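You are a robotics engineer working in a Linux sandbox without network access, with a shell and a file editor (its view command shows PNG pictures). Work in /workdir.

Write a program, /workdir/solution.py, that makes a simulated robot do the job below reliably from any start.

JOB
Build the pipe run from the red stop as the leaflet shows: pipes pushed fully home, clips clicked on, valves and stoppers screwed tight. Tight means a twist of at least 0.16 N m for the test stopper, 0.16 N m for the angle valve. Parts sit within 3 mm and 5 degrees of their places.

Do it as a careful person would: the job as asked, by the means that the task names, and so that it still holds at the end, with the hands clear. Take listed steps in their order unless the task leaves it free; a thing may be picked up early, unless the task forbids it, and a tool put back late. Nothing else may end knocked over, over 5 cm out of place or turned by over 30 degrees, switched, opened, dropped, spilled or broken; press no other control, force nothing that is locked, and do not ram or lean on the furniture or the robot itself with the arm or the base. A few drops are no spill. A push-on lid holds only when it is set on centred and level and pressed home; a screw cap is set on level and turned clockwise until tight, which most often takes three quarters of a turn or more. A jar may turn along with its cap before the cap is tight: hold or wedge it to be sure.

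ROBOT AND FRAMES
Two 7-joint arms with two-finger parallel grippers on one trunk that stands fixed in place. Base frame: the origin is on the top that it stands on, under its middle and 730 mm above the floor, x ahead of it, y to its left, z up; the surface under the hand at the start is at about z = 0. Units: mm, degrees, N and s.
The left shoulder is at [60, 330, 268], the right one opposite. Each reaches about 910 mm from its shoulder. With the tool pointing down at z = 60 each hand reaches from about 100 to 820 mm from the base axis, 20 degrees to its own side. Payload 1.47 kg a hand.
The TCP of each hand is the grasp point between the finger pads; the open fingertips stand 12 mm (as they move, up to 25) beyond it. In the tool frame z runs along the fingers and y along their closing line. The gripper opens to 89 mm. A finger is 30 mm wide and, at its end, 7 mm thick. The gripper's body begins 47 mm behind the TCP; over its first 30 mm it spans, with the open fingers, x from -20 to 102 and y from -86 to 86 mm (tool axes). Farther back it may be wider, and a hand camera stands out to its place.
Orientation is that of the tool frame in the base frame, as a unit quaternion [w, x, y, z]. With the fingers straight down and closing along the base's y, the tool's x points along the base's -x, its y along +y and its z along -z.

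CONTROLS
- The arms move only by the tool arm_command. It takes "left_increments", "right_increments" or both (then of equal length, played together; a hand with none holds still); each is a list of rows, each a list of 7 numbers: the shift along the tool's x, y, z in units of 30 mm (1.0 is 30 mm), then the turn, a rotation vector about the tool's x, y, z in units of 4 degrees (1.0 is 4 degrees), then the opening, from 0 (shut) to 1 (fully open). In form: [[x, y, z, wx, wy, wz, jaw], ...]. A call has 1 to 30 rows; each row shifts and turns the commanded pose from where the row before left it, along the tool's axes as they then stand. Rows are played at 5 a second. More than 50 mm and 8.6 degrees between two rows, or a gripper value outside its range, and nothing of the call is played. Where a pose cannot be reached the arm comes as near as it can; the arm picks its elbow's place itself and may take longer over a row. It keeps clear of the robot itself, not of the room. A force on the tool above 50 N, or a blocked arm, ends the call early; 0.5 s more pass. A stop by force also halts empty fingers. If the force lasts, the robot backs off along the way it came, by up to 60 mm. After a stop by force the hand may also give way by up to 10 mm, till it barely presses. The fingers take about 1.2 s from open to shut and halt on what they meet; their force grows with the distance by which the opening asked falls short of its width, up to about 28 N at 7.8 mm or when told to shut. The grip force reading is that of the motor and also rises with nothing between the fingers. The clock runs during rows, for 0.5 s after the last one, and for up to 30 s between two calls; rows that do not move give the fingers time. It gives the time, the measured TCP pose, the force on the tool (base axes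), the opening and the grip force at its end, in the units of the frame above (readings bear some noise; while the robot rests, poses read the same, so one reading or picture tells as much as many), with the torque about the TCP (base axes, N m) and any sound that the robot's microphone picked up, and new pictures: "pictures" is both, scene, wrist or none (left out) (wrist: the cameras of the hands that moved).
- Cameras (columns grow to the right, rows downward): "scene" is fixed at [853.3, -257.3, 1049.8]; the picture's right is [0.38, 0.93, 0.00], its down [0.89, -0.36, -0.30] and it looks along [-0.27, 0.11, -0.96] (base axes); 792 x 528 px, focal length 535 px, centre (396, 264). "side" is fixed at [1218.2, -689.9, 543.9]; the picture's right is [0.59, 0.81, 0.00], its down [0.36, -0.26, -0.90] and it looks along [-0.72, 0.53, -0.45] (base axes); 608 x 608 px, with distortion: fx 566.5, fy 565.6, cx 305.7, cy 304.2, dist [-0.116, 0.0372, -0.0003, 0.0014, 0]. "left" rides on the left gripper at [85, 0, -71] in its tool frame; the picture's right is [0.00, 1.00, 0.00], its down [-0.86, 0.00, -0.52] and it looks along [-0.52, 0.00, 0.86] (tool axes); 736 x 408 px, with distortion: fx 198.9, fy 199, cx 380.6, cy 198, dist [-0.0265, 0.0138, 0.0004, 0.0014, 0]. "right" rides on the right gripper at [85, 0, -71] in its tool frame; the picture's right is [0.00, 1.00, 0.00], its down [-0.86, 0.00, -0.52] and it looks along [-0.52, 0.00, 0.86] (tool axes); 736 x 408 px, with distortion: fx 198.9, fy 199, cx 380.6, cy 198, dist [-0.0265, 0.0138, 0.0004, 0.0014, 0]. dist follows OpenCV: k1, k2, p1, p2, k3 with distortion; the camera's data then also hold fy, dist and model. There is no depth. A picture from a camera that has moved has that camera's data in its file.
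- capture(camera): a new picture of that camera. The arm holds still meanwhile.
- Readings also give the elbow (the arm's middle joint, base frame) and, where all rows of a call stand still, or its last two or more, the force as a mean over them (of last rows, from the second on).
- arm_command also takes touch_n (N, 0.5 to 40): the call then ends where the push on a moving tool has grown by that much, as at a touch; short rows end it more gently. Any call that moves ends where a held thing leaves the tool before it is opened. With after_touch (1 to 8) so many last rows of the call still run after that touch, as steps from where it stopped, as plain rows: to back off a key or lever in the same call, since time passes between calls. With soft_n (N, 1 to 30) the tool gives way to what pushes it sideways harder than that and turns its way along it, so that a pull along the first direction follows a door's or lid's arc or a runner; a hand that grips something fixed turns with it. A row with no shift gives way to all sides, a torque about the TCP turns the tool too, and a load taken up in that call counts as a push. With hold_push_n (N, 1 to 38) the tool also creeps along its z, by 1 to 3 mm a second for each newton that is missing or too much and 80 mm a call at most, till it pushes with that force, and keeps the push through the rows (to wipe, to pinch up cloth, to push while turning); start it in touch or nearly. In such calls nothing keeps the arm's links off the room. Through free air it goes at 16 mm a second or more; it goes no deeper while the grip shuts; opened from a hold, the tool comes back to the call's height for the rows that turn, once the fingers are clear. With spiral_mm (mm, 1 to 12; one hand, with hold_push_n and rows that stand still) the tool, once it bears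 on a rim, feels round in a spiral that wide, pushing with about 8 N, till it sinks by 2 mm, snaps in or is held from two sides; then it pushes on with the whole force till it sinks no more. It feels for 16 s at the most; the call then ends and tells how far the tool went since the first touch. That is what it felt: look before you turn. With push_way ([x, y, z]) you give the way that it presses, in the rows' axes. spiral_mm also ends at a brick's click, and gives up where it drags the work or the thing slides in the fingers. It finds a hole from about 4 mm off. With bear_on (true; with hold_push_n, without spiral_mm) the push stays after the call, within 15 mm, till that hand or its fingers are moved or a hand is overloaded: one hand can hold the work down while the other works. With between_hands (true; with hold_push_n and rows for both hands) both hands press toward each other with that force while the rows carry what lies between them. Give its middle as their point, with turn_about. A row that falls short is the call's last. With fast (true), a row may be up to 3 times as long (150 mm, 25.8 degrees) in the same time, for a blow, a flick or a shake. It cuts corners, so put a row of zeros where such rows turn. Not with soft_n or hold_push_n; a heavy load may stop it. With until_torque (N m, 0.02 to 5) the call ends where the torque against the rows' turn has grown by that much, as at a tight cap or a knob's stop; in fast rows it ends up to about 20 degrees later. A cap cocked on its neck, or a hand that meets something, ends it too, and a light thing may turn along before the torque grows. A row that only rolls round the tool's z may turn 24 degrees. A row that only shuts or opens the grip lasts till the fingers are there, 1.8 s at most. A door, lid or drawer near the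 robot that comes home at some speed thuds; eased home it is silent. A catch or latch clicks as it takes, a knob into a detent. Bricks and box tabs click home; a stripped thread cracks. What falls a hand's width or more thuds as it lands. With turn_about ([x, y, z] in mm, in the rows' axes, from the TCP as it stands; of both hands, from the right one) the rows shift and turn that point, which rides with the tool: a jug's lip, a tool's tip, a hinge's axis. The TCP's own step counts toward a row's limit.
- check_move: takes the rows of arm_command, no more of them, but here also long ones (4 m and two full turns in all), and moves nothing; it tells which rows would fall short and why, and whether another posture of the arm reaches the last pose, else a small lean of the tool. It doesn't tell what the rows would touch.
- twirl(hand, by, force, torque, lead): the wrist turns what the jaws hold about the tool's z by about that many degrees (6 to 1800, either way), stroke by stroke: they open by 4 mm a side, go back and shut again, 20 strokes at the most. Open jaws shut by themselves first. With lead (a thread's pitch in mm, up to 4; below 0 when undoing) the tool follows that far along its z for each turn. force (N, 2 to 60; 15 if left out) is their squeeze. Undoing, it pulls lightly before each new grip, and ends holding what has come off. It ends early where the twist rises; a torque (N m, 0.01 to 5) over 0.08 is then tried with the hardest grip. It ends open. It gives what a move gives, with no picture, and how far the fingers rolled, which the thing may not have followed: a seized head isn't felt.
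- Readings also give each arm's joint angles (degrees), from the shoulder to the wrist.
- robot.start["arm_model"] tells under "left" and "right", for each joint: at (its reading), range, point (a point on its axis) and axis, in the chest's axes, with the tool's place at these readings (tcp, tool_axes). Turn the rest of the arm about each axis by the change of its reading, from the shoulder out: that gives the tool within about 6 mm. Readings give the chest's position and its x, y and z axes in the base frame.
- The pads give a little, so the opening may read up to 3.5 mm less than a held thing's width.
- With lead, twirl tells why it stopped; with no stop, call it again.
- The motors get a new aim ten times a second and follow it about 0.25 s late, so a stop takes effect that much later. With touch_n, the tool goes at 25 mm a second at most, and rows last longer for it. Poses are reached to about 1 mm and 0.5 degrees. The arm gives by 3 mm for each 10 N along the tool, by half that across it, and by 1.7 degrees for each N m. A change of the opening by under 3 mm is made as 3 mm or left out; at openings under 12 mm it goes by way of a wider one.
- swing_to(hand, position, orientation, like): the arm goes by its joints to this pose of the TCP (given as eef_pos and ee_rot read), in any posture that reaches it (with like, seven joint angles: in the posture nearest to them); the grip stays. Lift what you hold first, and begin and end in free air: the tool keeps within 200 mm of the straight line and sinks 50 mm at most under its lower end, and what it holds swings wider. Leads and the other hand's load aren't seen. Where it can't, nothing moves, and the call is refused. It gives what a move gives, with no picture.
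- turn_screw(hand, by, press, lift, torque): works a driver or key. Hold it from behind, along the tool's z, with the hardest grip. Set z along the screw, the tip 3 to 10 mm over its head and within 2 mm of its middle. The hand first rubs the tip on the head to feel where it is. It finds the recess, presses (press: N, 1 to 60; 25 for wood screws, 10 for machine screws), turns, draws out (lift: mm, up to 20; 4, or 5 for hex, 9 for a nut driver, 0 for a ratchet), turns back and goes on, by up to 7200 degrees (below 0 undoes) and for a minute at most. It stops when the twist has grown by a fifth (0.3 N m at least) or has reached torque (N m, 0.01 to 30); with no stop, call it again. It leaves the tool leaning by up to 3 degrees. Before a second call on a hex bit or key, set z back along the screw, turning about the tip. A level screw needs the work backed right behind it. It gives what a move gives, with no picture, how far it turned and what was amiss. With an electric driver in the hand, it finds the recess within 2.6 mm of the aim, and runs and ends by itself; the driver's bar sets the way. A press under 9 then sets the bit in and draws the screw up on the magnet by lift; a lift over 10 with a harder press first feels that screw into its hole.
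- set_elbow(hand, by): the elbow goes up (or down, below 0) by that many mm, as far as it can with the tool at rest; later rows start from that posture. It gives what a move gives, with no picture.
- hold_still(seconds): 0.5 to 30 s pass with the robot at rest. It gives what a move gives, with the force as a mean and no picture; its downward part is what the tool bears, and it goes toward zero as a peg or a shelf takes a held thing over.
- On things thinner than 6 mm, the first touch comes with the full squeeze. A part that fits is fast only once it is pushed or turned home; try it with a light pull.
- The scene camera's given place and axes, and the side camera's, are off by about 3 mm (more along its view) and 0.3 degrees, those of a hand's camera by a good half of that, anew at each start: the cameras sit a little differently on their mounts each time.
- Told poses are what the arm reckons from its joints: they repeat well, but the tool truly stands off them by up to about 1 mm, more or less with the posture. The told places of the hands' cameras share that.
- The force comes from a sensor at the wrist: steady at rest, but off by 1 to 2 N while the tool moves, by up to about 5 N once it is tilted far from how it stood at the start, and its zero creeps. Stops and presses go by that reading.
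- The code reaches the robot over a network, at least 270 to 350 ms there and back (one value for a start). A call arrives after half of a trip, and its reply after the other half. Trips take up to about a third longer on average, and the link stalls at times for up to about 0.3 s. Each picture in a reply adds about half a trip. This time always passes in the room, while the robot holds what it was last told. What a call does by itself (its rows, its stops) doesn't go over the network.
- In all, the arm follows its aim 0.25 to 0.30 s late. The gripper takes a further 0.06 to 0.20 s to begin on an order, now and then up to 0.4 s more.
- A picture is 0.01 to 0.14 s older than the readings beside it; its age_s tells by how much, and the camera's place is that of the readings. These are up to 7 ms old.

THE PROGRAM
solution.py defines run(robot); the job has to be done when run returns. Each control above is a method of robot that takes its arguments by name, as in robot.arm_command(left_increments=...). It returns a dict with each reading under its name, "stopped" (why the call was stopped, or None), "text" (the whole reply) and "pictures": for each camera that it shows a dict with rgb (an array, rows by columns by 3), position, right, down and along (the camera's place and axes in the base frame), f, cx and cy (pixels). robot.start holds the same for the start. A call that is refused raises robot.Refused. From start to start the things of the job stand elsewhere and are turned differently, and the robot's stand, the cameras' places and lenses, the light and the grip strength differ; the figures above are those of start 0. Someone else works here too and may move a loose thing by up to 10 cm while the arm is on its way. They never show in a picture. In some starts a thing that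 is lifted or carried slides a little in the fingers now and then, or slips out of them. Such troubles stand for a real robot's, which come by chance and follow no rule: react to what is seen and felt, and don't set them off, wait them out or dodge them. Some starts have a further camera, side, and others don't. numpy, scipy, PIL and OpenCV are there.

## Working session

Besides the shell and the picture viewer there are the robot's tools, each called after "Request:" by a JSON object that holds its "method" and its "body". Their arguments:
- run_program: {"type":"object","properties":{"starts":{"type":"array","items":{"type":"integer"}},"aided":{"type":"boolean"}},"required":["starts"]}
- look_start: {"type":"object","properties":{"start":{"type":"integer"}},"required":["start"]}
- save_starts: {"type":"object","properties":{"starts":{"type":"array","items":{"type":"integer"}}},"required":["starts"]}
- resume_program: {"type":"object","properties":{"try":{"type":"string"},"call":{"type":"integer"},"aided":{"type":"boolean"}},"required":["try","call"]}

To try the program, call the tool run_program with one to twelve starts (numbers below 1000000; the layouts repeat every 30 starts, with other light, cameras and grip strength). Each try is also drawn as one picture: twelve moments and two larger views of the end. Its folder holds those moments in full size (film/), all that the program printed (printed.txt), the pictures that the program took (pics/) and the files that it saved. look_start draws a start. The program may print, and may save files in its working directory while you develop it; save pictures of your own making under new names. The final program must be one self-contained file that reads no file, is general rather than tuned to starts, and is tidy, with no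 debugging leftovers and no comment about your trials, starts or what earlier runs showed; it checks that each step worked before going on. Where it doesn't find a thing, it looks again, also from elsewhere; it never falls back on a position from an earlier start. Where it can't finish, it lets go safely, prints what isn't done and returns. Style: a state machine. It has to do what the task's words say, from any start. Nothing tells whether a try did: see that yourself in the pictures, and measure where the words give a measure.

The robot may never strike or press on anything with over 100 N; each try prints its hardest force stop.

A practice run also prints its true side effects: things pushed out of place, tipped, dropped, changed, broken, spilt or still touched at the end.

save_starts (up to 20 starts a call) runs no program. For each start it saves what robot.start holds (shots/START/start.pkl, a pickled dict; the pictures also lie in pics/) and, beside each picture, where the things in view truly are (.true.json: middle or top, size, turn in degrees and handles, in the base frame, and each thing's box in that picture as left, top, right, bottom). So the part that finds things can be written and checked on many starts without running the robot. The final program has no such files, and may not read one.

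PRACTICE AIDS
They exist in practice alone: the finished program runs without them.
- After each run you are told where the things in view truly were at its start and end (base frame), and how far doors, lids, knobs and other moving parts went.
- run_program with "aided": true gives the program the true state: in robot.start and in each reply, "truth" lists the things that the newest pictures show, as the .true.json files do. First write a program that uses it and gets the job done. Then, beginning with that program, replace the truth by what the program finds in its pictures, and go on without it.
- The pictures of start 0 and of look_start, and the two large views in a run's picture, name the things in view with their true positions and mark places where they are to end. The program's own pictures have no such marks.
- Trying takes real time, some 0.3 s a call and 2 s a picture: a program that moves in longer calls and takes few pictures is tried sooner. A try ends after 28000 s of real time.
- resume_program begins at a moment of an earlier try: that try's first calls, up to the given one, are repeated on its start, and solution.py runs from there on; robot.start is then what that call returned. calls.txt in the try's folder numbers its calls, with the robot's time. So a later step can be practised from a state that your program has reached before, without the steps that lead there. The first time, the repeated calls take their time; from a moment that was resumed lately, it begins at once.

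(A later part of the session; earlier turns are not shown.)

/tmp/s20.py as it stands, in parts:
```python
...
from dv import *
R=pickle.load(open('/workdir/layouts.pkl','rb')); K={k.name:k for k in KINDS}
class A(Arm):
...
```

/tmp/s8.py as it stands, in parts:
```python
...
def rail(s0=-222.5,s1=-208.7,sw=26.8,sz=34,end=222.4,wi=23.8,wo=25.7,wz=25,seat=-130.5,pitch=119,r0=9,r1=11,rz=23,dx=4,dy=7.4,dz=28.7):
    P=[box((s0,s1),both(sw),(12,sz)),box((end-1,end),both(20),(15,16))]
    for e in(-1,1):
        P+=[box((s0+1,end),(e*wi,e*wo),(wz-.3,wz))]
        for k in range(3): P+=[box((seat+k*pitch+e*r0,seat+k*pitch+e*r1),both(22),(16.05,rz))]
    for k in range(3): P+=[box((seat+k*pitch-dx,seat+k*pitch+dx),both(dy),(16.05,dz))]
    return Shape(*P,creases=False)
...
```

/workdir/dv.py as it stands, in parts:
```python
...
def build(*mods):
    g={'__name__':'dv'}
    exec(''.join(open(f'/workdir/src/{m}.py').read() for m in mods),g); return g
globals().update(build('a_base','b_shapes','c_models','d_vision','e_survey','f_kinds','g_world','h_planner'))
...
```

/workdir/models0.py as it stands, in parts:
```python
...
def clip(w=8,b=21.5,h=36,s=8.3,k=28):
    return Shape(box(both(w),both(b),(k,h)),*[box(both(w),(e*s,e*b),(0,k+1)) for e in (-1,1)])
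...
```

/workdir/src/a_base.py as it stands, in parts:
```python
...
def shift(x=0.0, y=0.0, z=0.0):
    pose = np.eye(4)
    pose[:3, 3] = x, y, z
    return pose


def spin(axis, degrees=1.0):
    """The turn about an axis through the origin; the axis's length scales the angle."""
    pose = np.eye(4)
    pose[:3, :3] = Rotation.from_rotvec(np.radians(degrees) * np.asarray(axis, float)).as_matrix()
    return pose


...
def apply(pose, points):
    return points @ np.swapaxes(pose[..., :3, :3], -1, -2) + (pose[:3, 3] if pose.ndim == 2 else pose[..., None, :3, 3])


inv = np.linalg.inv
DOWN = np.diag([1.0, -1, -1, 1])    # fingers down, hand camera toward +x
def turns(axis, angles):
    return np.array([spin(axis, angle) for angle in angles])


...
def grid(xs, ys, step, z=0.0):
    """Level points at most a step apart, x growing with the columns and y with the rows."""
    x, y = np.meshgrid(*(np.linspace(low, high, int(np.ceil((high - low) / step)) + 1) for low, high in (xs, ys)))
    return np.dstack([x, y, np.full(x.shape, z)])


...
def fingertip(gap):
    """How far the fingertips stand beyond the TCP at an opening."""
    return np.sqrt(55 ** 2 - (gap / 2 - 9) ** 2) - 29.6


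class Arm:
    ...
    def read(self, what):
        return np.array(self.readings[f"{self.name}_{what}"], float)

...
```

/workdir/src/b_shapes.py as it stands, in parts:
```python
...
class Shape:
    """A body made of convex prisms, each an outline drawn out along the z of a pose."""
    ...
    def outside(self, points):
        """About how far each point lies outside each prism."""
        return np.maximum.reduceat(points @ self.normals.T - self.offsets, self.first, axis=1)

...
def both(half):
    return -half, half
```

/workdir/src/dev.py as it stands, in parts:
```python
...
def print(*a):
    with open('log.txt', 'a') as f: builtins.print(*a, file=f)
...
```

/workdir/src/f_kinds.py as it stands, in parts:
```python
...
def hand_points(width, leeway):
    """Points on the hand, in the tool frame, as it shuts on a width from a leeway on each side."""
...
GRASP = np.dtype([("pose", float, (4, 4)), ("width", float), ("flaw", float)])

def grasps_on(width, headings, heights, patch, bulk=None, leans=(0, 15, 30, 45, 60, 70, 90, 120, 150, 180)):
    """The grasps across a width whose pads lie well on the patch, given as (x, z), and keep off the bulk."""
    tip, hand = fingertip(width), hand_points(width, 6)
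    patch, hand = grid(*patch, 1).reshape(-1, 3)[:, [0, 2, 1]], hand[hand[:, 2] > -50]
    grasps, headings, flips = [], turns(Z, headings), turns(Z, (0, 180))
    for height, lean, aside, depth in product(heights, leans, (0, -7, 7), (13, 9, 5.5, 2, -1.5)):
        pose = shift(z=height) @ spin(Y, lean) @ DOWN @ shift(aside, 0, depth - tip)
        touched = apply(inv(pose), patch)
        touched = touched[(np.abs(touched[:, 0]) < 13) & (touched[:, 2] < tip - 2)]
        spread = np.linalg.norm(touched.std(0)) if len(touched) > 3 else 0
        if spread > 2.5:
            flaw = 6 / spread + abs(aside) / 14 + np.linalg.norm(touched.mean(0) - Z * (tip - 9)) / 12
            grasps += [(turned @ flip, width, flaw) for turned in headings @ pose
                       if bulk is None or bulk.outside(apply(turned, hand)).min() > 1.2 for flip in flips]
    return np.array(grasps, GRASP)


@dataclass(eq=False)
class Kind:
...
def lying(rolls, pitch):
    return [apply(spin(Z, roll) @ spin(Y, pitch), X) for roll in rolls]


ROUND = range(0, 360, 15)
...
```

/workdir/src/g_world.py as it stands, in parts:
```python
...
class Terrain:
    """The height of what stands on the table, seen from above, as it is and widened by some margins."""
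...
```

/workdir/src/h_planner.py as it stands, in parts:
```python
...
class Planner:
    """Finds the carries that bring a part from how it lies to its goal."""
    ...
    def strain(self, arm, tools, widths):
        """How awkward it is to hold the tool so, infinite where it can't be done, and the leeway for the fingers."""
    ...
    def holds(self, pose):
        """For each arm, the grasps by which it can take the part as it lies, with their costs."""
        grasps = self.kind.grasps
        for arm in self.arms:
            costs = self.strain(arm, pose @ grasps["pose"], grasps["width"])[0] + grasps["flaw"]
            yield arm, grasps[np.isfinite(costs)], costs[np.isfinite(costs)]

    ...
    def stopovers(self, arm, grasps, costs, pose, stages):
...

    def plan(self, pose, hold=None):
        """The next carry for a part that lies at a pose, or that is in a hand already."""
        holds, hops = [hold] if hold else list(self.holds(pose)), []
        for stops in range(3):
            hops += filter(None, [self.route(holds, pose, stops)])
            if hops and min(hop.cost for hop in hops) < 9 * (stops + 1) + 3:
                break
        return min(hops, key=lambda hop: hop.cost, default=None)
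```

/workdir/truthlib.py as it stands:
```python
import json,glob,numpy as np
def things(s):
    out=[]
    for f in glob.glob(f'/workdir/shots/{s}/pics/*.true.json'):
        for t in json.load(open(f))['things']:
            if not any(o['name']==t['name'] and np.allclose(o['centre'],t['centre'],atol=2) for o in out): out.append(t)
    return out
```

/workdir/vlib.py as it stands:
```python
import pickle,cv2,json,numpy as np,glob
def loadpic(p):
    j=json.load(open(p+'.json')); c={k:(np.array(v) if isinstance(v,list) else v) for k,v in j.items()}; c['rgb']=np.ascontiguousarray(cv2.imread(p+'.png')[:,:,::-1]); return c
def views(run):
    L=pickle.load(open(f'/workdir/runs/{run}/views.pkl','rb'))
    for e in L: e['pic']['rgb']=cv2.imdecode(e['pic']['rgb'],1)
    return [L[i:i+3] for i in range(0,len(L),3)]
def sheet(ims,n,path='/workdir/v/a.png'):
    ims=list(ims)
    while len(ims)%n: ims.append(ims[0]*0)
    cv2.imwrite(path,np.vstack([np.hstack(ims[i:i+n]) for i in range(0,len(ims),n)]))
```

```bash
cd /workdir && export OMP_NUM_THREADS=1 OPENBLAS_NUM_THREADS=1 && (python /tmp/s20.py 17 18 19 20 21 22 23 > /tmp/o1.txt &  python /tmp/s20.py 24 25 26 27 28 29 0 2 > /tmp/o2.txt; wait; cat /tmp/o1.txt /tmp/o2.txt); cat > /tmp/s22.py <<'E'
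import sys,time; sys.path.insert(0,'/workdir')
from dv import *
R=pickle.load(open('/workdir/layouts.pkl','rb')); K={k.name:k for k in KINDS}
ims=[]
for s in map(int,sys.argv[1:]):
    Wb,L,Lf=R[s]
    T=Terrain(BENCH.at(Wb)+RAIL.at(Wb@RAIL_ON_BENCH)+LEAFLET.at(Lf)+[p for n,P in L for p in K[n].shape.at(P)])
    y0=int(Wb[1,3]); h=T.heights[0][230:640,800+y0-420:800+y0+420]
    im=cv2.applyColorMap(np.uint8(np.clip(h*4,0,255)),cv2.COLORMAP_TURBO); cv2.putText(im,str(s),(5,25),0,1,(255,255,255),2); ims.append(im)
sheet(ims,2)
E
python /tmp/s22.py 1 3 4 5
```

```text
17  e:L4 p:R2 t:R2 p:L2 t:L2 p:R2 e:L2 c:R12R c:R12R c:L7! v:R17nR v:L26RL s:L17R s:L13L 11s max 2
18  e:L2 p:L1 t:R2 p:R1 t:L3 p:L2 e:L2 c:R6! c:R8! c:L6! v:R18nR v:L18nL s:R13R s:L14L 8s max 2
19  e:L2 p:L1 t:R2 p:R1 t:L2 p:L2 e:L2 c:L5! c:R6! c:L8! v:R18nR v:FAIL(305 -77 t87) s:R13R s:L13L 7s max 1
20  e:R2 p:R2 t:R2 p:L2 t:L2 p:L3 e:R2 c:R21R c:L12R c:R13L v:R26RR v:L17nL s:R13R s:L12L 13s max 2
21  e:R2 p:L1 t:R2 p:R1 t:L2 p:L2 e:L2 c:R7n! c:L6! c:L19L v:R19nR v:L16L s:R12R s:L13L 10s max 2
22  e:R2 p:L2 t:R2 p:R1 t:L3 p:L2 e:L2 c:R20RR c:L7! c:R8! v:R26LR v:L27LL s:R13R s:L20LL 18s max 6
23  e:R2 p:L1 t:R2 p:R1 t:L3 p:L2 e:L2 c:L21R c:L21LL c:L13L v:L16R v:L15L s:FAIL(-285 -54 t91) s:L13L 11s max 2
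24  e:L2 p:L1 t:R2 p:R1 t:L2 p:L2 e:L2 c:L6! c:L8! c:L20LL v:R19nR v:L17nL s:R19LR s:L33RL 30s max 9
25  e:R2 p:R2 t:R2 p:L2 t:L2 p:R2 e:R4 c:FAIL(-188 -122 t89) c:R19L c:L19L v:FAIL(-369 -149 t87) v:R27RL s:R14R s:L14L 12s max 2
26  e:R2 p:L1 t:L2 p:FAIL(0 -25 t0) t:L3 p:L2 e:L2 c:L12R c:L12L c:L6! v:R17nR v:FAIL(380 123 t106) s:R13R s:L14L 7s max 1
27  e:R2 p:R2 t:R2 p:L2 t:L2 p:R2 e:R2 c:R21R c:L15R c:R7! v:R26RR v:L15L s:L13R s:L21RL 17s max 6
28  e:R2 p:R2 t:R2 p:L2 t:L2 p:R2 e:R2 c:R14R c:R19L c:FAIL(240 -49 t89) v:R14R v:FAIL(299 -188 t87) s:L14R s:L13L 10s max 3
29  e:R2 p:R2 t:R2 p:L2 t:L2 p:R2 e:R2 c:L7! c:L9! c:L6! v:FAIL(-381 -53 t87) v:L14L s:R13R s:L13L 7s max 2
0  e:R2 p:R2 t:R2 p:L2 t:L2 p:R2 e:R3 c:R20R c:R20RR c:R6! v:R27RR v:L18nL s:R21RR s:L20RL 27s max 7
2  e:R2 p:R2 t:R2 p:L2 t:L2 p:R2 e:L2 c:R22RR c:R13L c:R28RL v:R26RR v:L14L s:R21RR s:R11L 19s max 5
```

View /workdir/v/a.png

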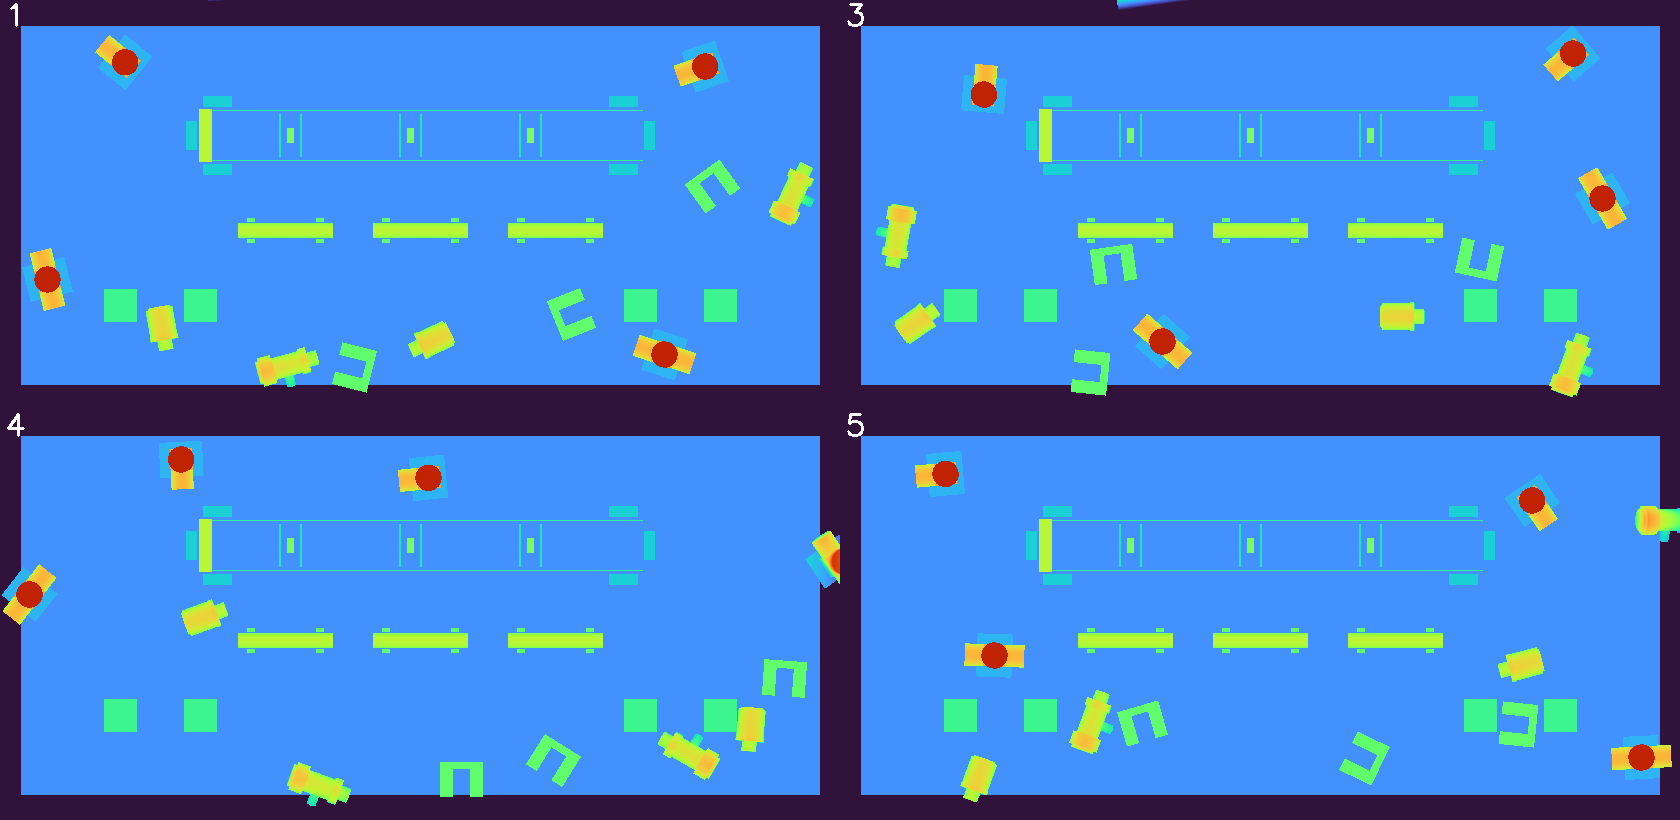

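```bash
cd /workdir && export OMP_NUM_THREADS=1 OPENBLAS_NUM_THREADS=1 && python /tmp/s22.py 19 23 25 26 28 29
```

```text
(no output)
```

View /workdir/v/a.png

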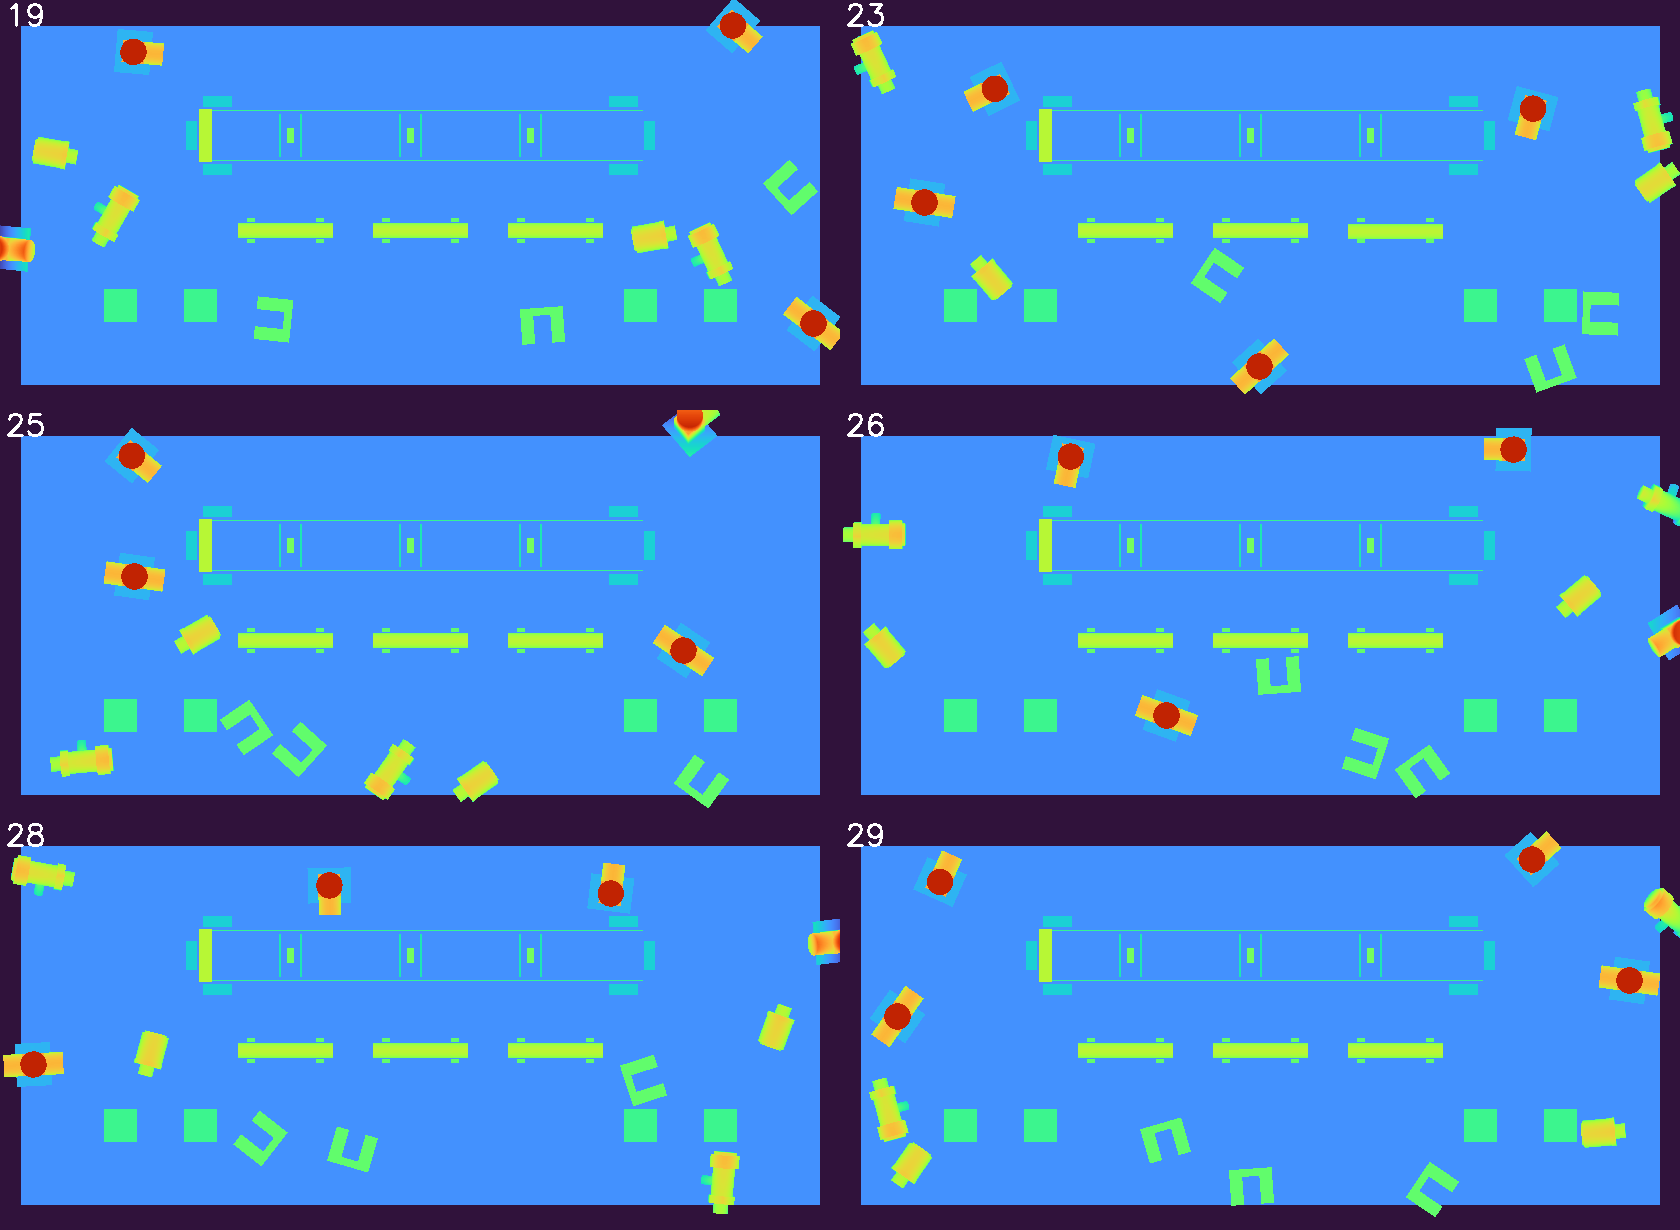

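```bash
cd /workdir && export OMP_NUM_THREADS=1 OPENBLAS_NUM_THREADS=1 && python - <<'E'
import re
s=open('src/f_kinds.py').read()
a=s.index('def grasps_on'); b=s.index('@dataclass(eq=False)')
s=s[:a]+'''def grasps_on(width, frames, heights, patch, bulk=None, leans=(0, 15, 30, 45, 60, 70, 90, 120, 150, 180), flaw=0.0):
    """The grasps across a width along each frame's y whose pads lie well on the patch (x, z) and keep off the bulk."""
    tip, hand = fingertip(width), hand_points(width, 6)
    patch, hand = grid(*patch, 1).reshape(-1, 3)[:, [0, 2, 1]], hand[hand[:, 2] > -50]
    grasps, flips = [], turns(Z, (0, 180))
    for height, lean, aside, depth in product(heights, leans, (0, -7, 7), (13, 9, 5.5, 2, -1.5)):
        pose = shift(z=height) @ spin(Y, lean) @ DOWN @ shift(aside, 0, depth - tip)
        touched = apply(inv(pose), patch)
        touched = touched[(np.abs(touched[:, 0]) < 13) & (touched[:, 2] < tip - 2)]
        spread = np.linalg.norm(touched.std(0)) if len(touched) > 3 else 0
        if spread > 2:
            own_flaw = flaw + 6 / spread + abs(aside) / 14 + np.linalg.norm(touched.mean(0) - Z * (tip - 9)) / 12
            grasps += [(turned @ flip, width, own_flaw) for turned in frames @ pose
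                       if bulk is None or bulk.outside(apply(turned, hand)).min() > 1.2 for flip in flips]
    return np.array(grasps, GRASP)


def end_grasps(length, frames, flaw):
    """The grasps from foot to top."""
    return grasps_on(length, frames @ shift(z=length / 2) @ spin(Y, 90) @ spin(Z, 90), [0], (both(6), both(6)), None, [0], flaw)


'''+s[b:]
a=s.index('ROUND = ')
s=s[:a]+'''ROUND, LENGTHWISE, CROSSWISE = turns(Z, range(0, 360, 15)), turns(Z, (0, 180)), turns(Z, (90, 270))
RING = (0, 0), (33, 46)
ELBOW = Kind("elbow", "brass", ELBOW_SHAPE, 0.5, (-Z, *lying((90, 270), -12), *lying([180], -7), X, Z), (0,),
             np.r_[grasps_on(26.7, ROUND, [40], RING, Shape(*ELBOW_SHAPE.prisms[2:])), end_grasps(46, ROUND, 3),
                   grasps_on(43.4, LENGTHWISE, [2], (both(17), (0, 3)), flaw=4)])
TEE = Kind("tee", "brass", TEE_SHAPE, 0.5, (-Z, *lying((90, 270), -12), X, Z), (0, 180),
           np.r_[grasps_on(26.7, ROUND, [40], RING, Shape(*TEE_SHAPE.prisms[2:])), end_grasps(46, ROUND, 3),
                 grasps_on(59.8, CROSSWISE, [20], (both(9), (11, 29)), flaw=4)])
PIPE = Kind("pipe", "copper", PIPE_SHAPE, 0.5, (-Z,), (0, 180),
            grasps_on(15, LENGTHWISE, [0], (both(47), (0, 0)), leans=(0, 15)))
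CLIP = Kind("clip", "white", CLIP_SHAPE, 0.7, (-Z, X, -X, Y, Z), (0, 180),
            np.r_[grasps_on(43, LENGTHWISE, (14, 28), (both(7), (0, 36))), end_grasps(36, LENGTHWISE, 2),
                  grasps_on(15.5, CROSSWISE, [30], (both(21), (28, 36)))])
VALVE = Kind("valve", "chrome", VALVE_SHAPE, 0.33, (-Z, *lying((180, 124, 236, 67, 293), 3)), range(0, 360, 30),
             np.r_[grasps_on(29.7, ROUND, [53], ((0, 0), (46, 59)), NOZZLE_SWEEP), end_grasps(62, ROUND, 2),
                   grasps_on(27, ROUND, [14], ((0, 0), (10, 18)), NOZZLE_SWEEP, [90], 3)], screws=True)
STOPPER = Kind("stopper", "blue", STOPPER_SHAPE, 0.5, (-Z, *lying([0], -1), Z), range(0, 360, 30),
               np.r_[grasps_on(27.8, ROUND, (14, 24, 35), ((0, 0), (12, 42))), end_grasps(44, ROUND, 2)], screws=True)
KINDS = ELBOW, TEE, PIPE, CLIP, VALVE, STOPPER
'''
s=s.replace('ROUND, LENGTHWISE','NOZZLE_SWEEP = Shape(rod(23, 27, 37))\nROUND, LENGTHWISE')
open('src/f_kinds.py','w').write(s)
s=open('src/h_planner.py').read()
s=s.replace('''    def plan(self, pose, hold=None):''','''    def aside(self, pose, away, hold=None):
        """The easiest carry to any free place that is well away from a point."""
        far = [poses[np.linalg.norm((poses[:, :3, 3] - away)[:, :2], axis=1) > 110] for poses in self.stages]
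        hops = [hop for hold, stages in product([hold] if hold else self.holds(pose), far)
                for hop in self.stopovers(*hold, pose, stages)]
        return min(hops, key=lambda hop: hop.cost, default=None)

    def plan(self, pose, hold=None):''')
open('src/h_planner.py','w').write(s)
E
cat > /tmp/s20.py <<'E'
import sys,time,resource; sys.path.insert(0,'/workdir')
t0=time.time()
from dv import *
print('import',round(time.time()-t0,1),[len(k.grasps) for k in KINDS])
R=pickle.load(open('/workdir/layouts.pkl','rb')); K={k.name:k for k in KINDS}
class A(Arm):
    def __init__(s,n,sd): s.name=n; s.shoulder=np.array([60,330.*sd,268]); s.side=sd
arms=[A('left',1),A('right',-1)]
ST=[(ELBOW,shift(-190,0,16),12),(PIPE,shift(-130.5,0,36),21),(TEE,shift(-70,0,16),22),(PIPE,shift(-10.5,0,36),21),(TEE,shift(50,0,16),22),(PIPE,shift(109.5,0,36),21),(ELBOW,shift(170,0,16)@spin(Z,180),22)]
ST+=[(CLIP,shift(x,0,16),0) for x in SEATS]+[(VALVE,shift(x,0,56),0) for x in(-70,50)]+[(STOPPER,shift(x,0,56),0) for x in(-190,170)]
for s in map(int,sys.argv[1:]):
    Wb,L,Lf=R[s]; L=[[K[n],P,False] for n,P in L]; rail=Wb@RAIL_ON_BENCH; txt=''; t0=time.time(); tm=0
    def planner(part,goal,e): return Planner(arms,Terrain(BENCH.at(Wb)+RAIL.at(rail)+LEAFLET.at(Lf)+[p for l in L if l is not part for p in l[0].shape.at(l[1])]),Wb,part[0],goal,e*Y,np.zeros)
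    for kind,g,e in ST:
        txt+=' '+kind.name[0]+':'; last=None
        for n in range(7):
            c=sorted([l for l in L if l[0] is kind and not l[2]],key=lambda l:(l is not last,l[1][1,3]))
            for part in c:
                t2=time.time(); pl=planner(part,rail@g,e); h=pl.plan(part[1]); tm=max(tm,time.time()-t2)
                if h: last=part; break
                txt+='x'
            else:
                b=c[0]
                for part in sorted([l for l in L if l is not b and not l[2]],key=lambda l:np.linalg.norm(l[1][:3,3]-b[1][:3,3])):
                    if np.linalg.norm(part[1][:3,3]-b[1][:3,3])>110: h=None; break
                    pl=planner(part,part[1],0); h=pl.aside(part[1],b[1][:3,3])
                    if h: txt+='[clear %s]'%part[0].name; break
            if h is None: txt+='FAIL(%d %d)'%tuple(apply(inv(Wb),b[1][:3,3])[:2]); b[1]=rail@g; b[2]=True; break
            lw=pl.strain(h.arm,(part[1]@h.grasp['pose'])[None],h.grasp['width'][None])[1][0]
            txt+=h.arm.name[0].upper()+('%.0f'%h.cost if n==0 else '')+('n' if lw<6 else '')+('<%d>'%h.grasp['width'] if h.grasp['width']!=part[0].grasps['width'][0] else '')
            part[1]=h.target
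            if h.final: part[1]=rail@g; part[2]=True; break
    print(s,txt,'%.0fs max %.0f'%(time.time()-t0,tm),flush=True)
print('MB',resource.getrusage(0).ru_maxrss//1000)
E
(python /tmp/s20.py 1 3 4 5 19 0 > /tmp/o1.txt &  python /tmp/s20.py 23 25 26 28 29 13 > /tmp/o2.txt; wait; cat /tmp/o1.txt /tmp/o2.txt); cat /tmp/s14.py | head -30
```

```text
import 1.1 [1740, 1780, 80, 1844, 2400, 18192]
1  e:R2 p:R2 t:R2 p:L2 t:L2 p:R2 e:L2 c:R22RL c:L13R c:L7 v:R17nR v:L17nL s:R23<44>RR s:L13L 23s max 9
3  e:R2 p:xL1 t:R2 p:xL2 t:L2 p:x[clear clip]R2R e:L2 c:R20R c:R8 c:L13R v:R26<62>RR v:L26LL s:R13R s:R12L 18s max 2
4  e:R2 p:R2 t:R2 p:L2 t:L3 p:R2 e:L2 c:R13L c:L19Ln c:L20L v:R25RR v:L30nLL s:R13R s:L23<44>LL 28s max 9
5  e:R2 p:R2 t:R2 p:L1 t:L2 p:R1 e:L2 c:R21<36>R c:L13L c:L12L v:R19nR v:L13L s:R20RR s:L13L 25s max 10
19  e:L2 p:L1 t:R2 p:R1 t:L2 p:L2 e:L2 c:L5 c:R6 c:L8 v:R18nR v:x[clear stopper]L2LLL s:R13R s:L13L 13s max 3
0  e:R2 p:R2 t:R2 p:L2 t:L2 p:R2 e:R3 c:R20R c:R20RR c:R6 v:R26<62>RR v:L18nL s:R21RR s:L20RL 36s max 10
MB 422
import 1.1 [1740, 1780, 80, 1844, 2400, 18192]
23  e:R2 p:L1 t:R2 p:R1 t:L3 p:L2 e:L2 c:L21R c:L21LL c:L13L v:L16R v:L15L s:R23<44>LR s:L13L 26s max 10
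25  e:R2 p:R2 t:R2 p:L2 t:L2 p:R2 e:R4 c:R24<36>LR c:R19L c:L19L v:R26<62>LR v:R26<62>LL s:R14R s:L14L 22s max 3
26  e:R2 p:L1 t:L2 p:xL2 t:L3 p:x[clear clip]L2R e:L2 c:L19RR c:L12L c:L6 v:R17nR v:L30<27>LL s:R13R s:L14L 17s max 3
28  e:R2 p:R2 t:R2 p:L2 t:L2 p:R2 e:R2 c:R14R c:R19L c:L25<36>LL v:R14R v:L26<62>RL s:L14R s:L13L 19s max 3
29  e:R2 p:R2 t:R2 p:L2 t:L2 p:R2 e:R2 c:L7 c:L9 c:L6 v:R29<62>RR v:L14L s:R13R s:L13L 14s max 3
13  e:L2 p:L1 t:R2 p:R1 t:L2 p:L2 e:L11L c:R6 c:L21LL c:L20LL v:R26<62>LR v:L18nL s:R13R s:L21nL 20s max 3
MB 349
import sys,time; sys.path.insert(0,'/workdir')
from dv import *
from truthlib import things
np.set_printoptions(suppress=True,linewidth=200)
out=pickle.load(open('/tmp/bench.pkl','rb'))
MAT=dict(elbow='brass',tee='brass',pipe='copper',clip='white',stopper='blue',valve='chrome')
for f,(s,y0,B) in list(out.items()):
    p=Picture(loadpic(f)); W=inv(shift(535,y0)@spin(Z,90)); t0=time.time()
    Lf=find_leaflet(p,B); known=BENCH.prisms[1:]+tuple(RAIL.at(RAIL_ON_BENCH))+(tuple(LEAFLET.at(Lf)) if Lf is not None else ())
    S=find_spots(p,B,known); txt=''
    T=things(s)
    for m in S:
        tr=[apply(W,np.array(t['centre'])) for t in T if MAT.get(t['name'].split()[-1])==m]; r=[]
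        for c in tr:
            d=[np.linalg.norm((c-q)[:2]) for q in S[m]] or [999]; k=int(np.argmin(d)); r.append('%d%s'%(d[k],'' if k<len(tr) else '#%d'%k))
        txt+=' %s[%d] %s;'%(m[:2],len(S[m]),' '.join(r))
    lf=[t for t in T if 'leaf' in t['name']]
    print(s,txt,'' if Lf is None else np.r_[apply(Lf,np.array([0,96,0]))[:2],turn_of(Lf)[2]].round(),np.r_[apply(W,np.array(lf[0]['centre']))[:2],lf[0]['yaw']].round() if lf else '')
print(time.time()-t0)
```

```bash
cd /workdir && export OMP_NUM_THREADS=1 OPENBLAS_NUM_THREADS=1 && cat > /tmp/s23.py <<'E'
import sys,time; sys.path.insert(0,'/workdir')
from dv import *
np.set_printoptions(suppress=True,linewidth=200)
out=[];st=[]
for s in range(30):
    S=pickle.load(open(f'shots/{s}/start.pkl','rb'))
    for h in('left','right'):
        T=shift(*S[h+'_eef_pos']); T[:3,:3]=Rotation.from_quat(np.roll(S[h+'_ee_rot'],-1)).as_matrix(); c=S['pictures'][h]
        out.append(np.r_[apply(inv(T),np.array(c['position'],float)),T[:3,:3].T@c['along'],c['f'],c['cx'],c['cy']]); st.append(np.r_[T[:3,3],S[h+'_finger_gap']])
print(np.mean(out,0).round(3),np.std(out,0).round(3)); print(np.min(st,0),np.max(st,0)); print(S.keys())
E
python /tmp/s23.py; cat runs/02[0-6]*/log.txt | grep -o ' t [0-9.]* .*' | sed 's/ t [0-9.]* //; s/[0-9.]\+/N/g' | sort | uniq -c | sort -rn | cut -c1-420 | head -30
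```

```text
[ 85.128   0.017 -71.035  -0.517  -0.      0.856 198.9   380.6   198.   ] [0.486 0.604 0.234 0.001 0.001 0.001 0.    0.    0.   ]
[ 267.2 -287.6  247.3   88.7] [566.5 466.  357.5  89. ]
dict_keys(['stopped', 'text', 'time_s', 'left_eef_pos', 'left_ee_rot', 'left_contact_force', 'left_moment', 'left_finger_gap', 'left_grasp_force', 'left_joint angles', 'left_elbow', 'right_eef_pos', 'right_ee_rot', 'right_contact_force', 'right_moment', 'right_finger_gap', 'right_grasp_force', 'right_joint angles', 'right_elbow', 'chest position', 'chest axes', 'pictures', 'arm_model'])cat: 'runs/02[0-6]*/log.txt': No such file or directory
```

```bash
cd /workdir && ls runs/025_start1 runs/028_start5 | head -40; cat runs/0[012]*/printed.txt | grep -o ' t [0-9.]* .*' | sed 's/ t [0-9.]* //; s/[0-9.]\+/N/g; s/(left hand)//; s/(right hand)//' | sort | uniq -c | sort -rn | cut -c1-520 | head -30; find runs -name 'log*' | head
```

```text
runs/025_start1:
calls.txt
film
film.png
pics
printed.txt
solution.py

runs/028_start5:
calls.txt
film
film.png
log.txt
pics
printed.txt
solution.py
views.pkl
    533 
     22 stopped in row N : the force on the tool changed by as much as was asked; the commanded pose now lies on the row's line, as far along as the tool got
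      4 left hand out of reach, approached as far as the arm can: row N
      2 taken
      2 right joints allow a turn about the tool's z of: [N, -N]
      2 right hand out of reach, approached as far as the arm can: row N
      2 left joints allow a turn about the tool's z of: [N, -N]
      1 the right upper arm leant on something, up to N N
      1 the left tool went since the first touch: [N, N, -N] | stopped in row N : it sank and bears again, or is held from two sides; the commanded pose is now the measured one
      1 heard: snap
      1 heard: pop
      1 fingers rolled: N | strokes: N | stopped: the twist at the wrist rose to the torque asked for
      1 fingers rolled: N | strokes: N
runs/028_start14/log.txt
runs/028_start29/log.txt
runs/027_start22/log.txt
runs/028_start5/log.txt
runs/028_start26/log.txt
runs/028_start24/log.txt
runs/027_start2/log.txt
runs/028_start13/log.txt
```

```bash
cd /workdir && grep -h -B1 'leant' runs/*/printed.txt | cut -c1-330; grep -l leant runs/*/printed.txt; grep -h 'fingers rolled' runs/*/printed.txt | cut -c1-400; grep -h -B3 -A3 twirl runs/024_start1/solution.py runs/025_start1/solution.py runs/026_start1/solution.py | tail -30; grep -h 'out of reach' runs/*/printed.txt runs/*/log.txt | cut -c1-300 | head
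```

```text
r valve0 [ 525. -398.   95.] -> [ 525.7 -399.9   95.1] a0.3 F [ 0.4 -0.1 -0.3] M [0.02 0.06 0.01] gap 88.7 J [-14  11   6 127  -2  42 111] (42 -109) t 111.7 
r valve0 [ 525. -398.   95.] -> [ 525.1 -397.6   95.6] a0.5 F [ 0.2 -0.2 -0.1] M [0.03 0.04 0.  ] gap 88.7 J [-27  12  19 127  -6  42   4] (41 0) t 116.9 the right upper arm leant on something, up to 5 N
runs/018_start9/printed.txt
l twirl [468.5   9.9 130.1] -> [468.5   9.9 130.1] a0.0 F [ 0.   0.  -0.3] M [-0.01 -0.01 -0.01] gap 44.6 J [ 152  -62  -92  109  -63   79 -143] (50 177) t 609.2 fingers rolled: 900.0 | strokes: 6
l twirl [468.1  10.9 129.4] -> [468.1  10.9 129.4] a0.0 F [ 0.3 -0.1 -0.2] M [ 0.01  0.03 -0.02] gap 44.6 J [152 -54 -96 110 -58  73 -90] (49 -127) t 635.7 fingers rolled: 140.0 | strokes: 3 | stopped: the twist at the wrist rose to the torque asked for
    l, r = arms(robot)
    l.opening = 0
    for k in range(2):
        l.call('twirl', hand='left', by=900, force=15, torque=0.22, lead=1.8); l.aim = l.pose(); show(l, 'twirl')
        truth(l, 'valve', 'tee', 'elbow')
    l.grip(0)
    for k in range(14):
l elbow [330. 540. 330.] -> [330.1 539.7 329.8] a0.2 F [-0.1  0.2 -0.4] M [-0.03 -0.01  0.  ] gap 88.8 J [ -10  -29  -21  126  -10   82 -117] (80 -127) t 7.0 left hand out of reach, approached as far as the arm can: row 1
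r elbow [ 330. -540.  330.] -> [ 329.6 -539.3  329.9] a0.2 F [ 0.1 -0.3  0. ] M [0.07 0.02 0.  ] gap 88.8 J [ -22  -27  -12  126   -6   82 -122] (81 127) t 13.0 right hand out of reach, approached as far as the arm can: row 1
l elbow [330. 540. 330.] -> [329.1 539.9 330.1] a0.1 F [-0.2  0.4  0. ] M [-0.06 -0.03  0.  ] gap 88.7 J [  -8  -30  -22  126  -11   82 -117] (81 -127) t 6.3 left hand out of reach, approached as far as the arm can: row 1
r elbow [ 330. -540.  330.] -> [ 330.8 -539.9  329.6] a0.3 F [ 0.1 -0.2  0.1] M [0.02 0.02 0.  ] gap 88.7 J [  -7  -29  -23  125  -11   82 -117] (81 128) t 13.3 right hand out of reach, approached as far as the arm can: row 1
l elbow [500.6 300.2 199.5] -> [500.4 299.8 199.8] a0.0 F [-0.1  0.1 -0.1] M [-0.02 -0.01 -0.02] gap 88.9 J [ 46  -5 -41 126  -3  58 -54] (57 -56) t 354.9 left hand out of reach, approached as far as the arm can: row 1
l elbow [571. 180. 148.] -> [571.  180.  148.2] a0.2 F [ 0.2 -0.1 -0.5] M [ 0.01  0.03 -0.01] gap 60.5 J [ 166  -20 -146  109  -13   55    5] (53 -3) t 403.7 left hand out of reach, approached as far as the arm can: row 1
```

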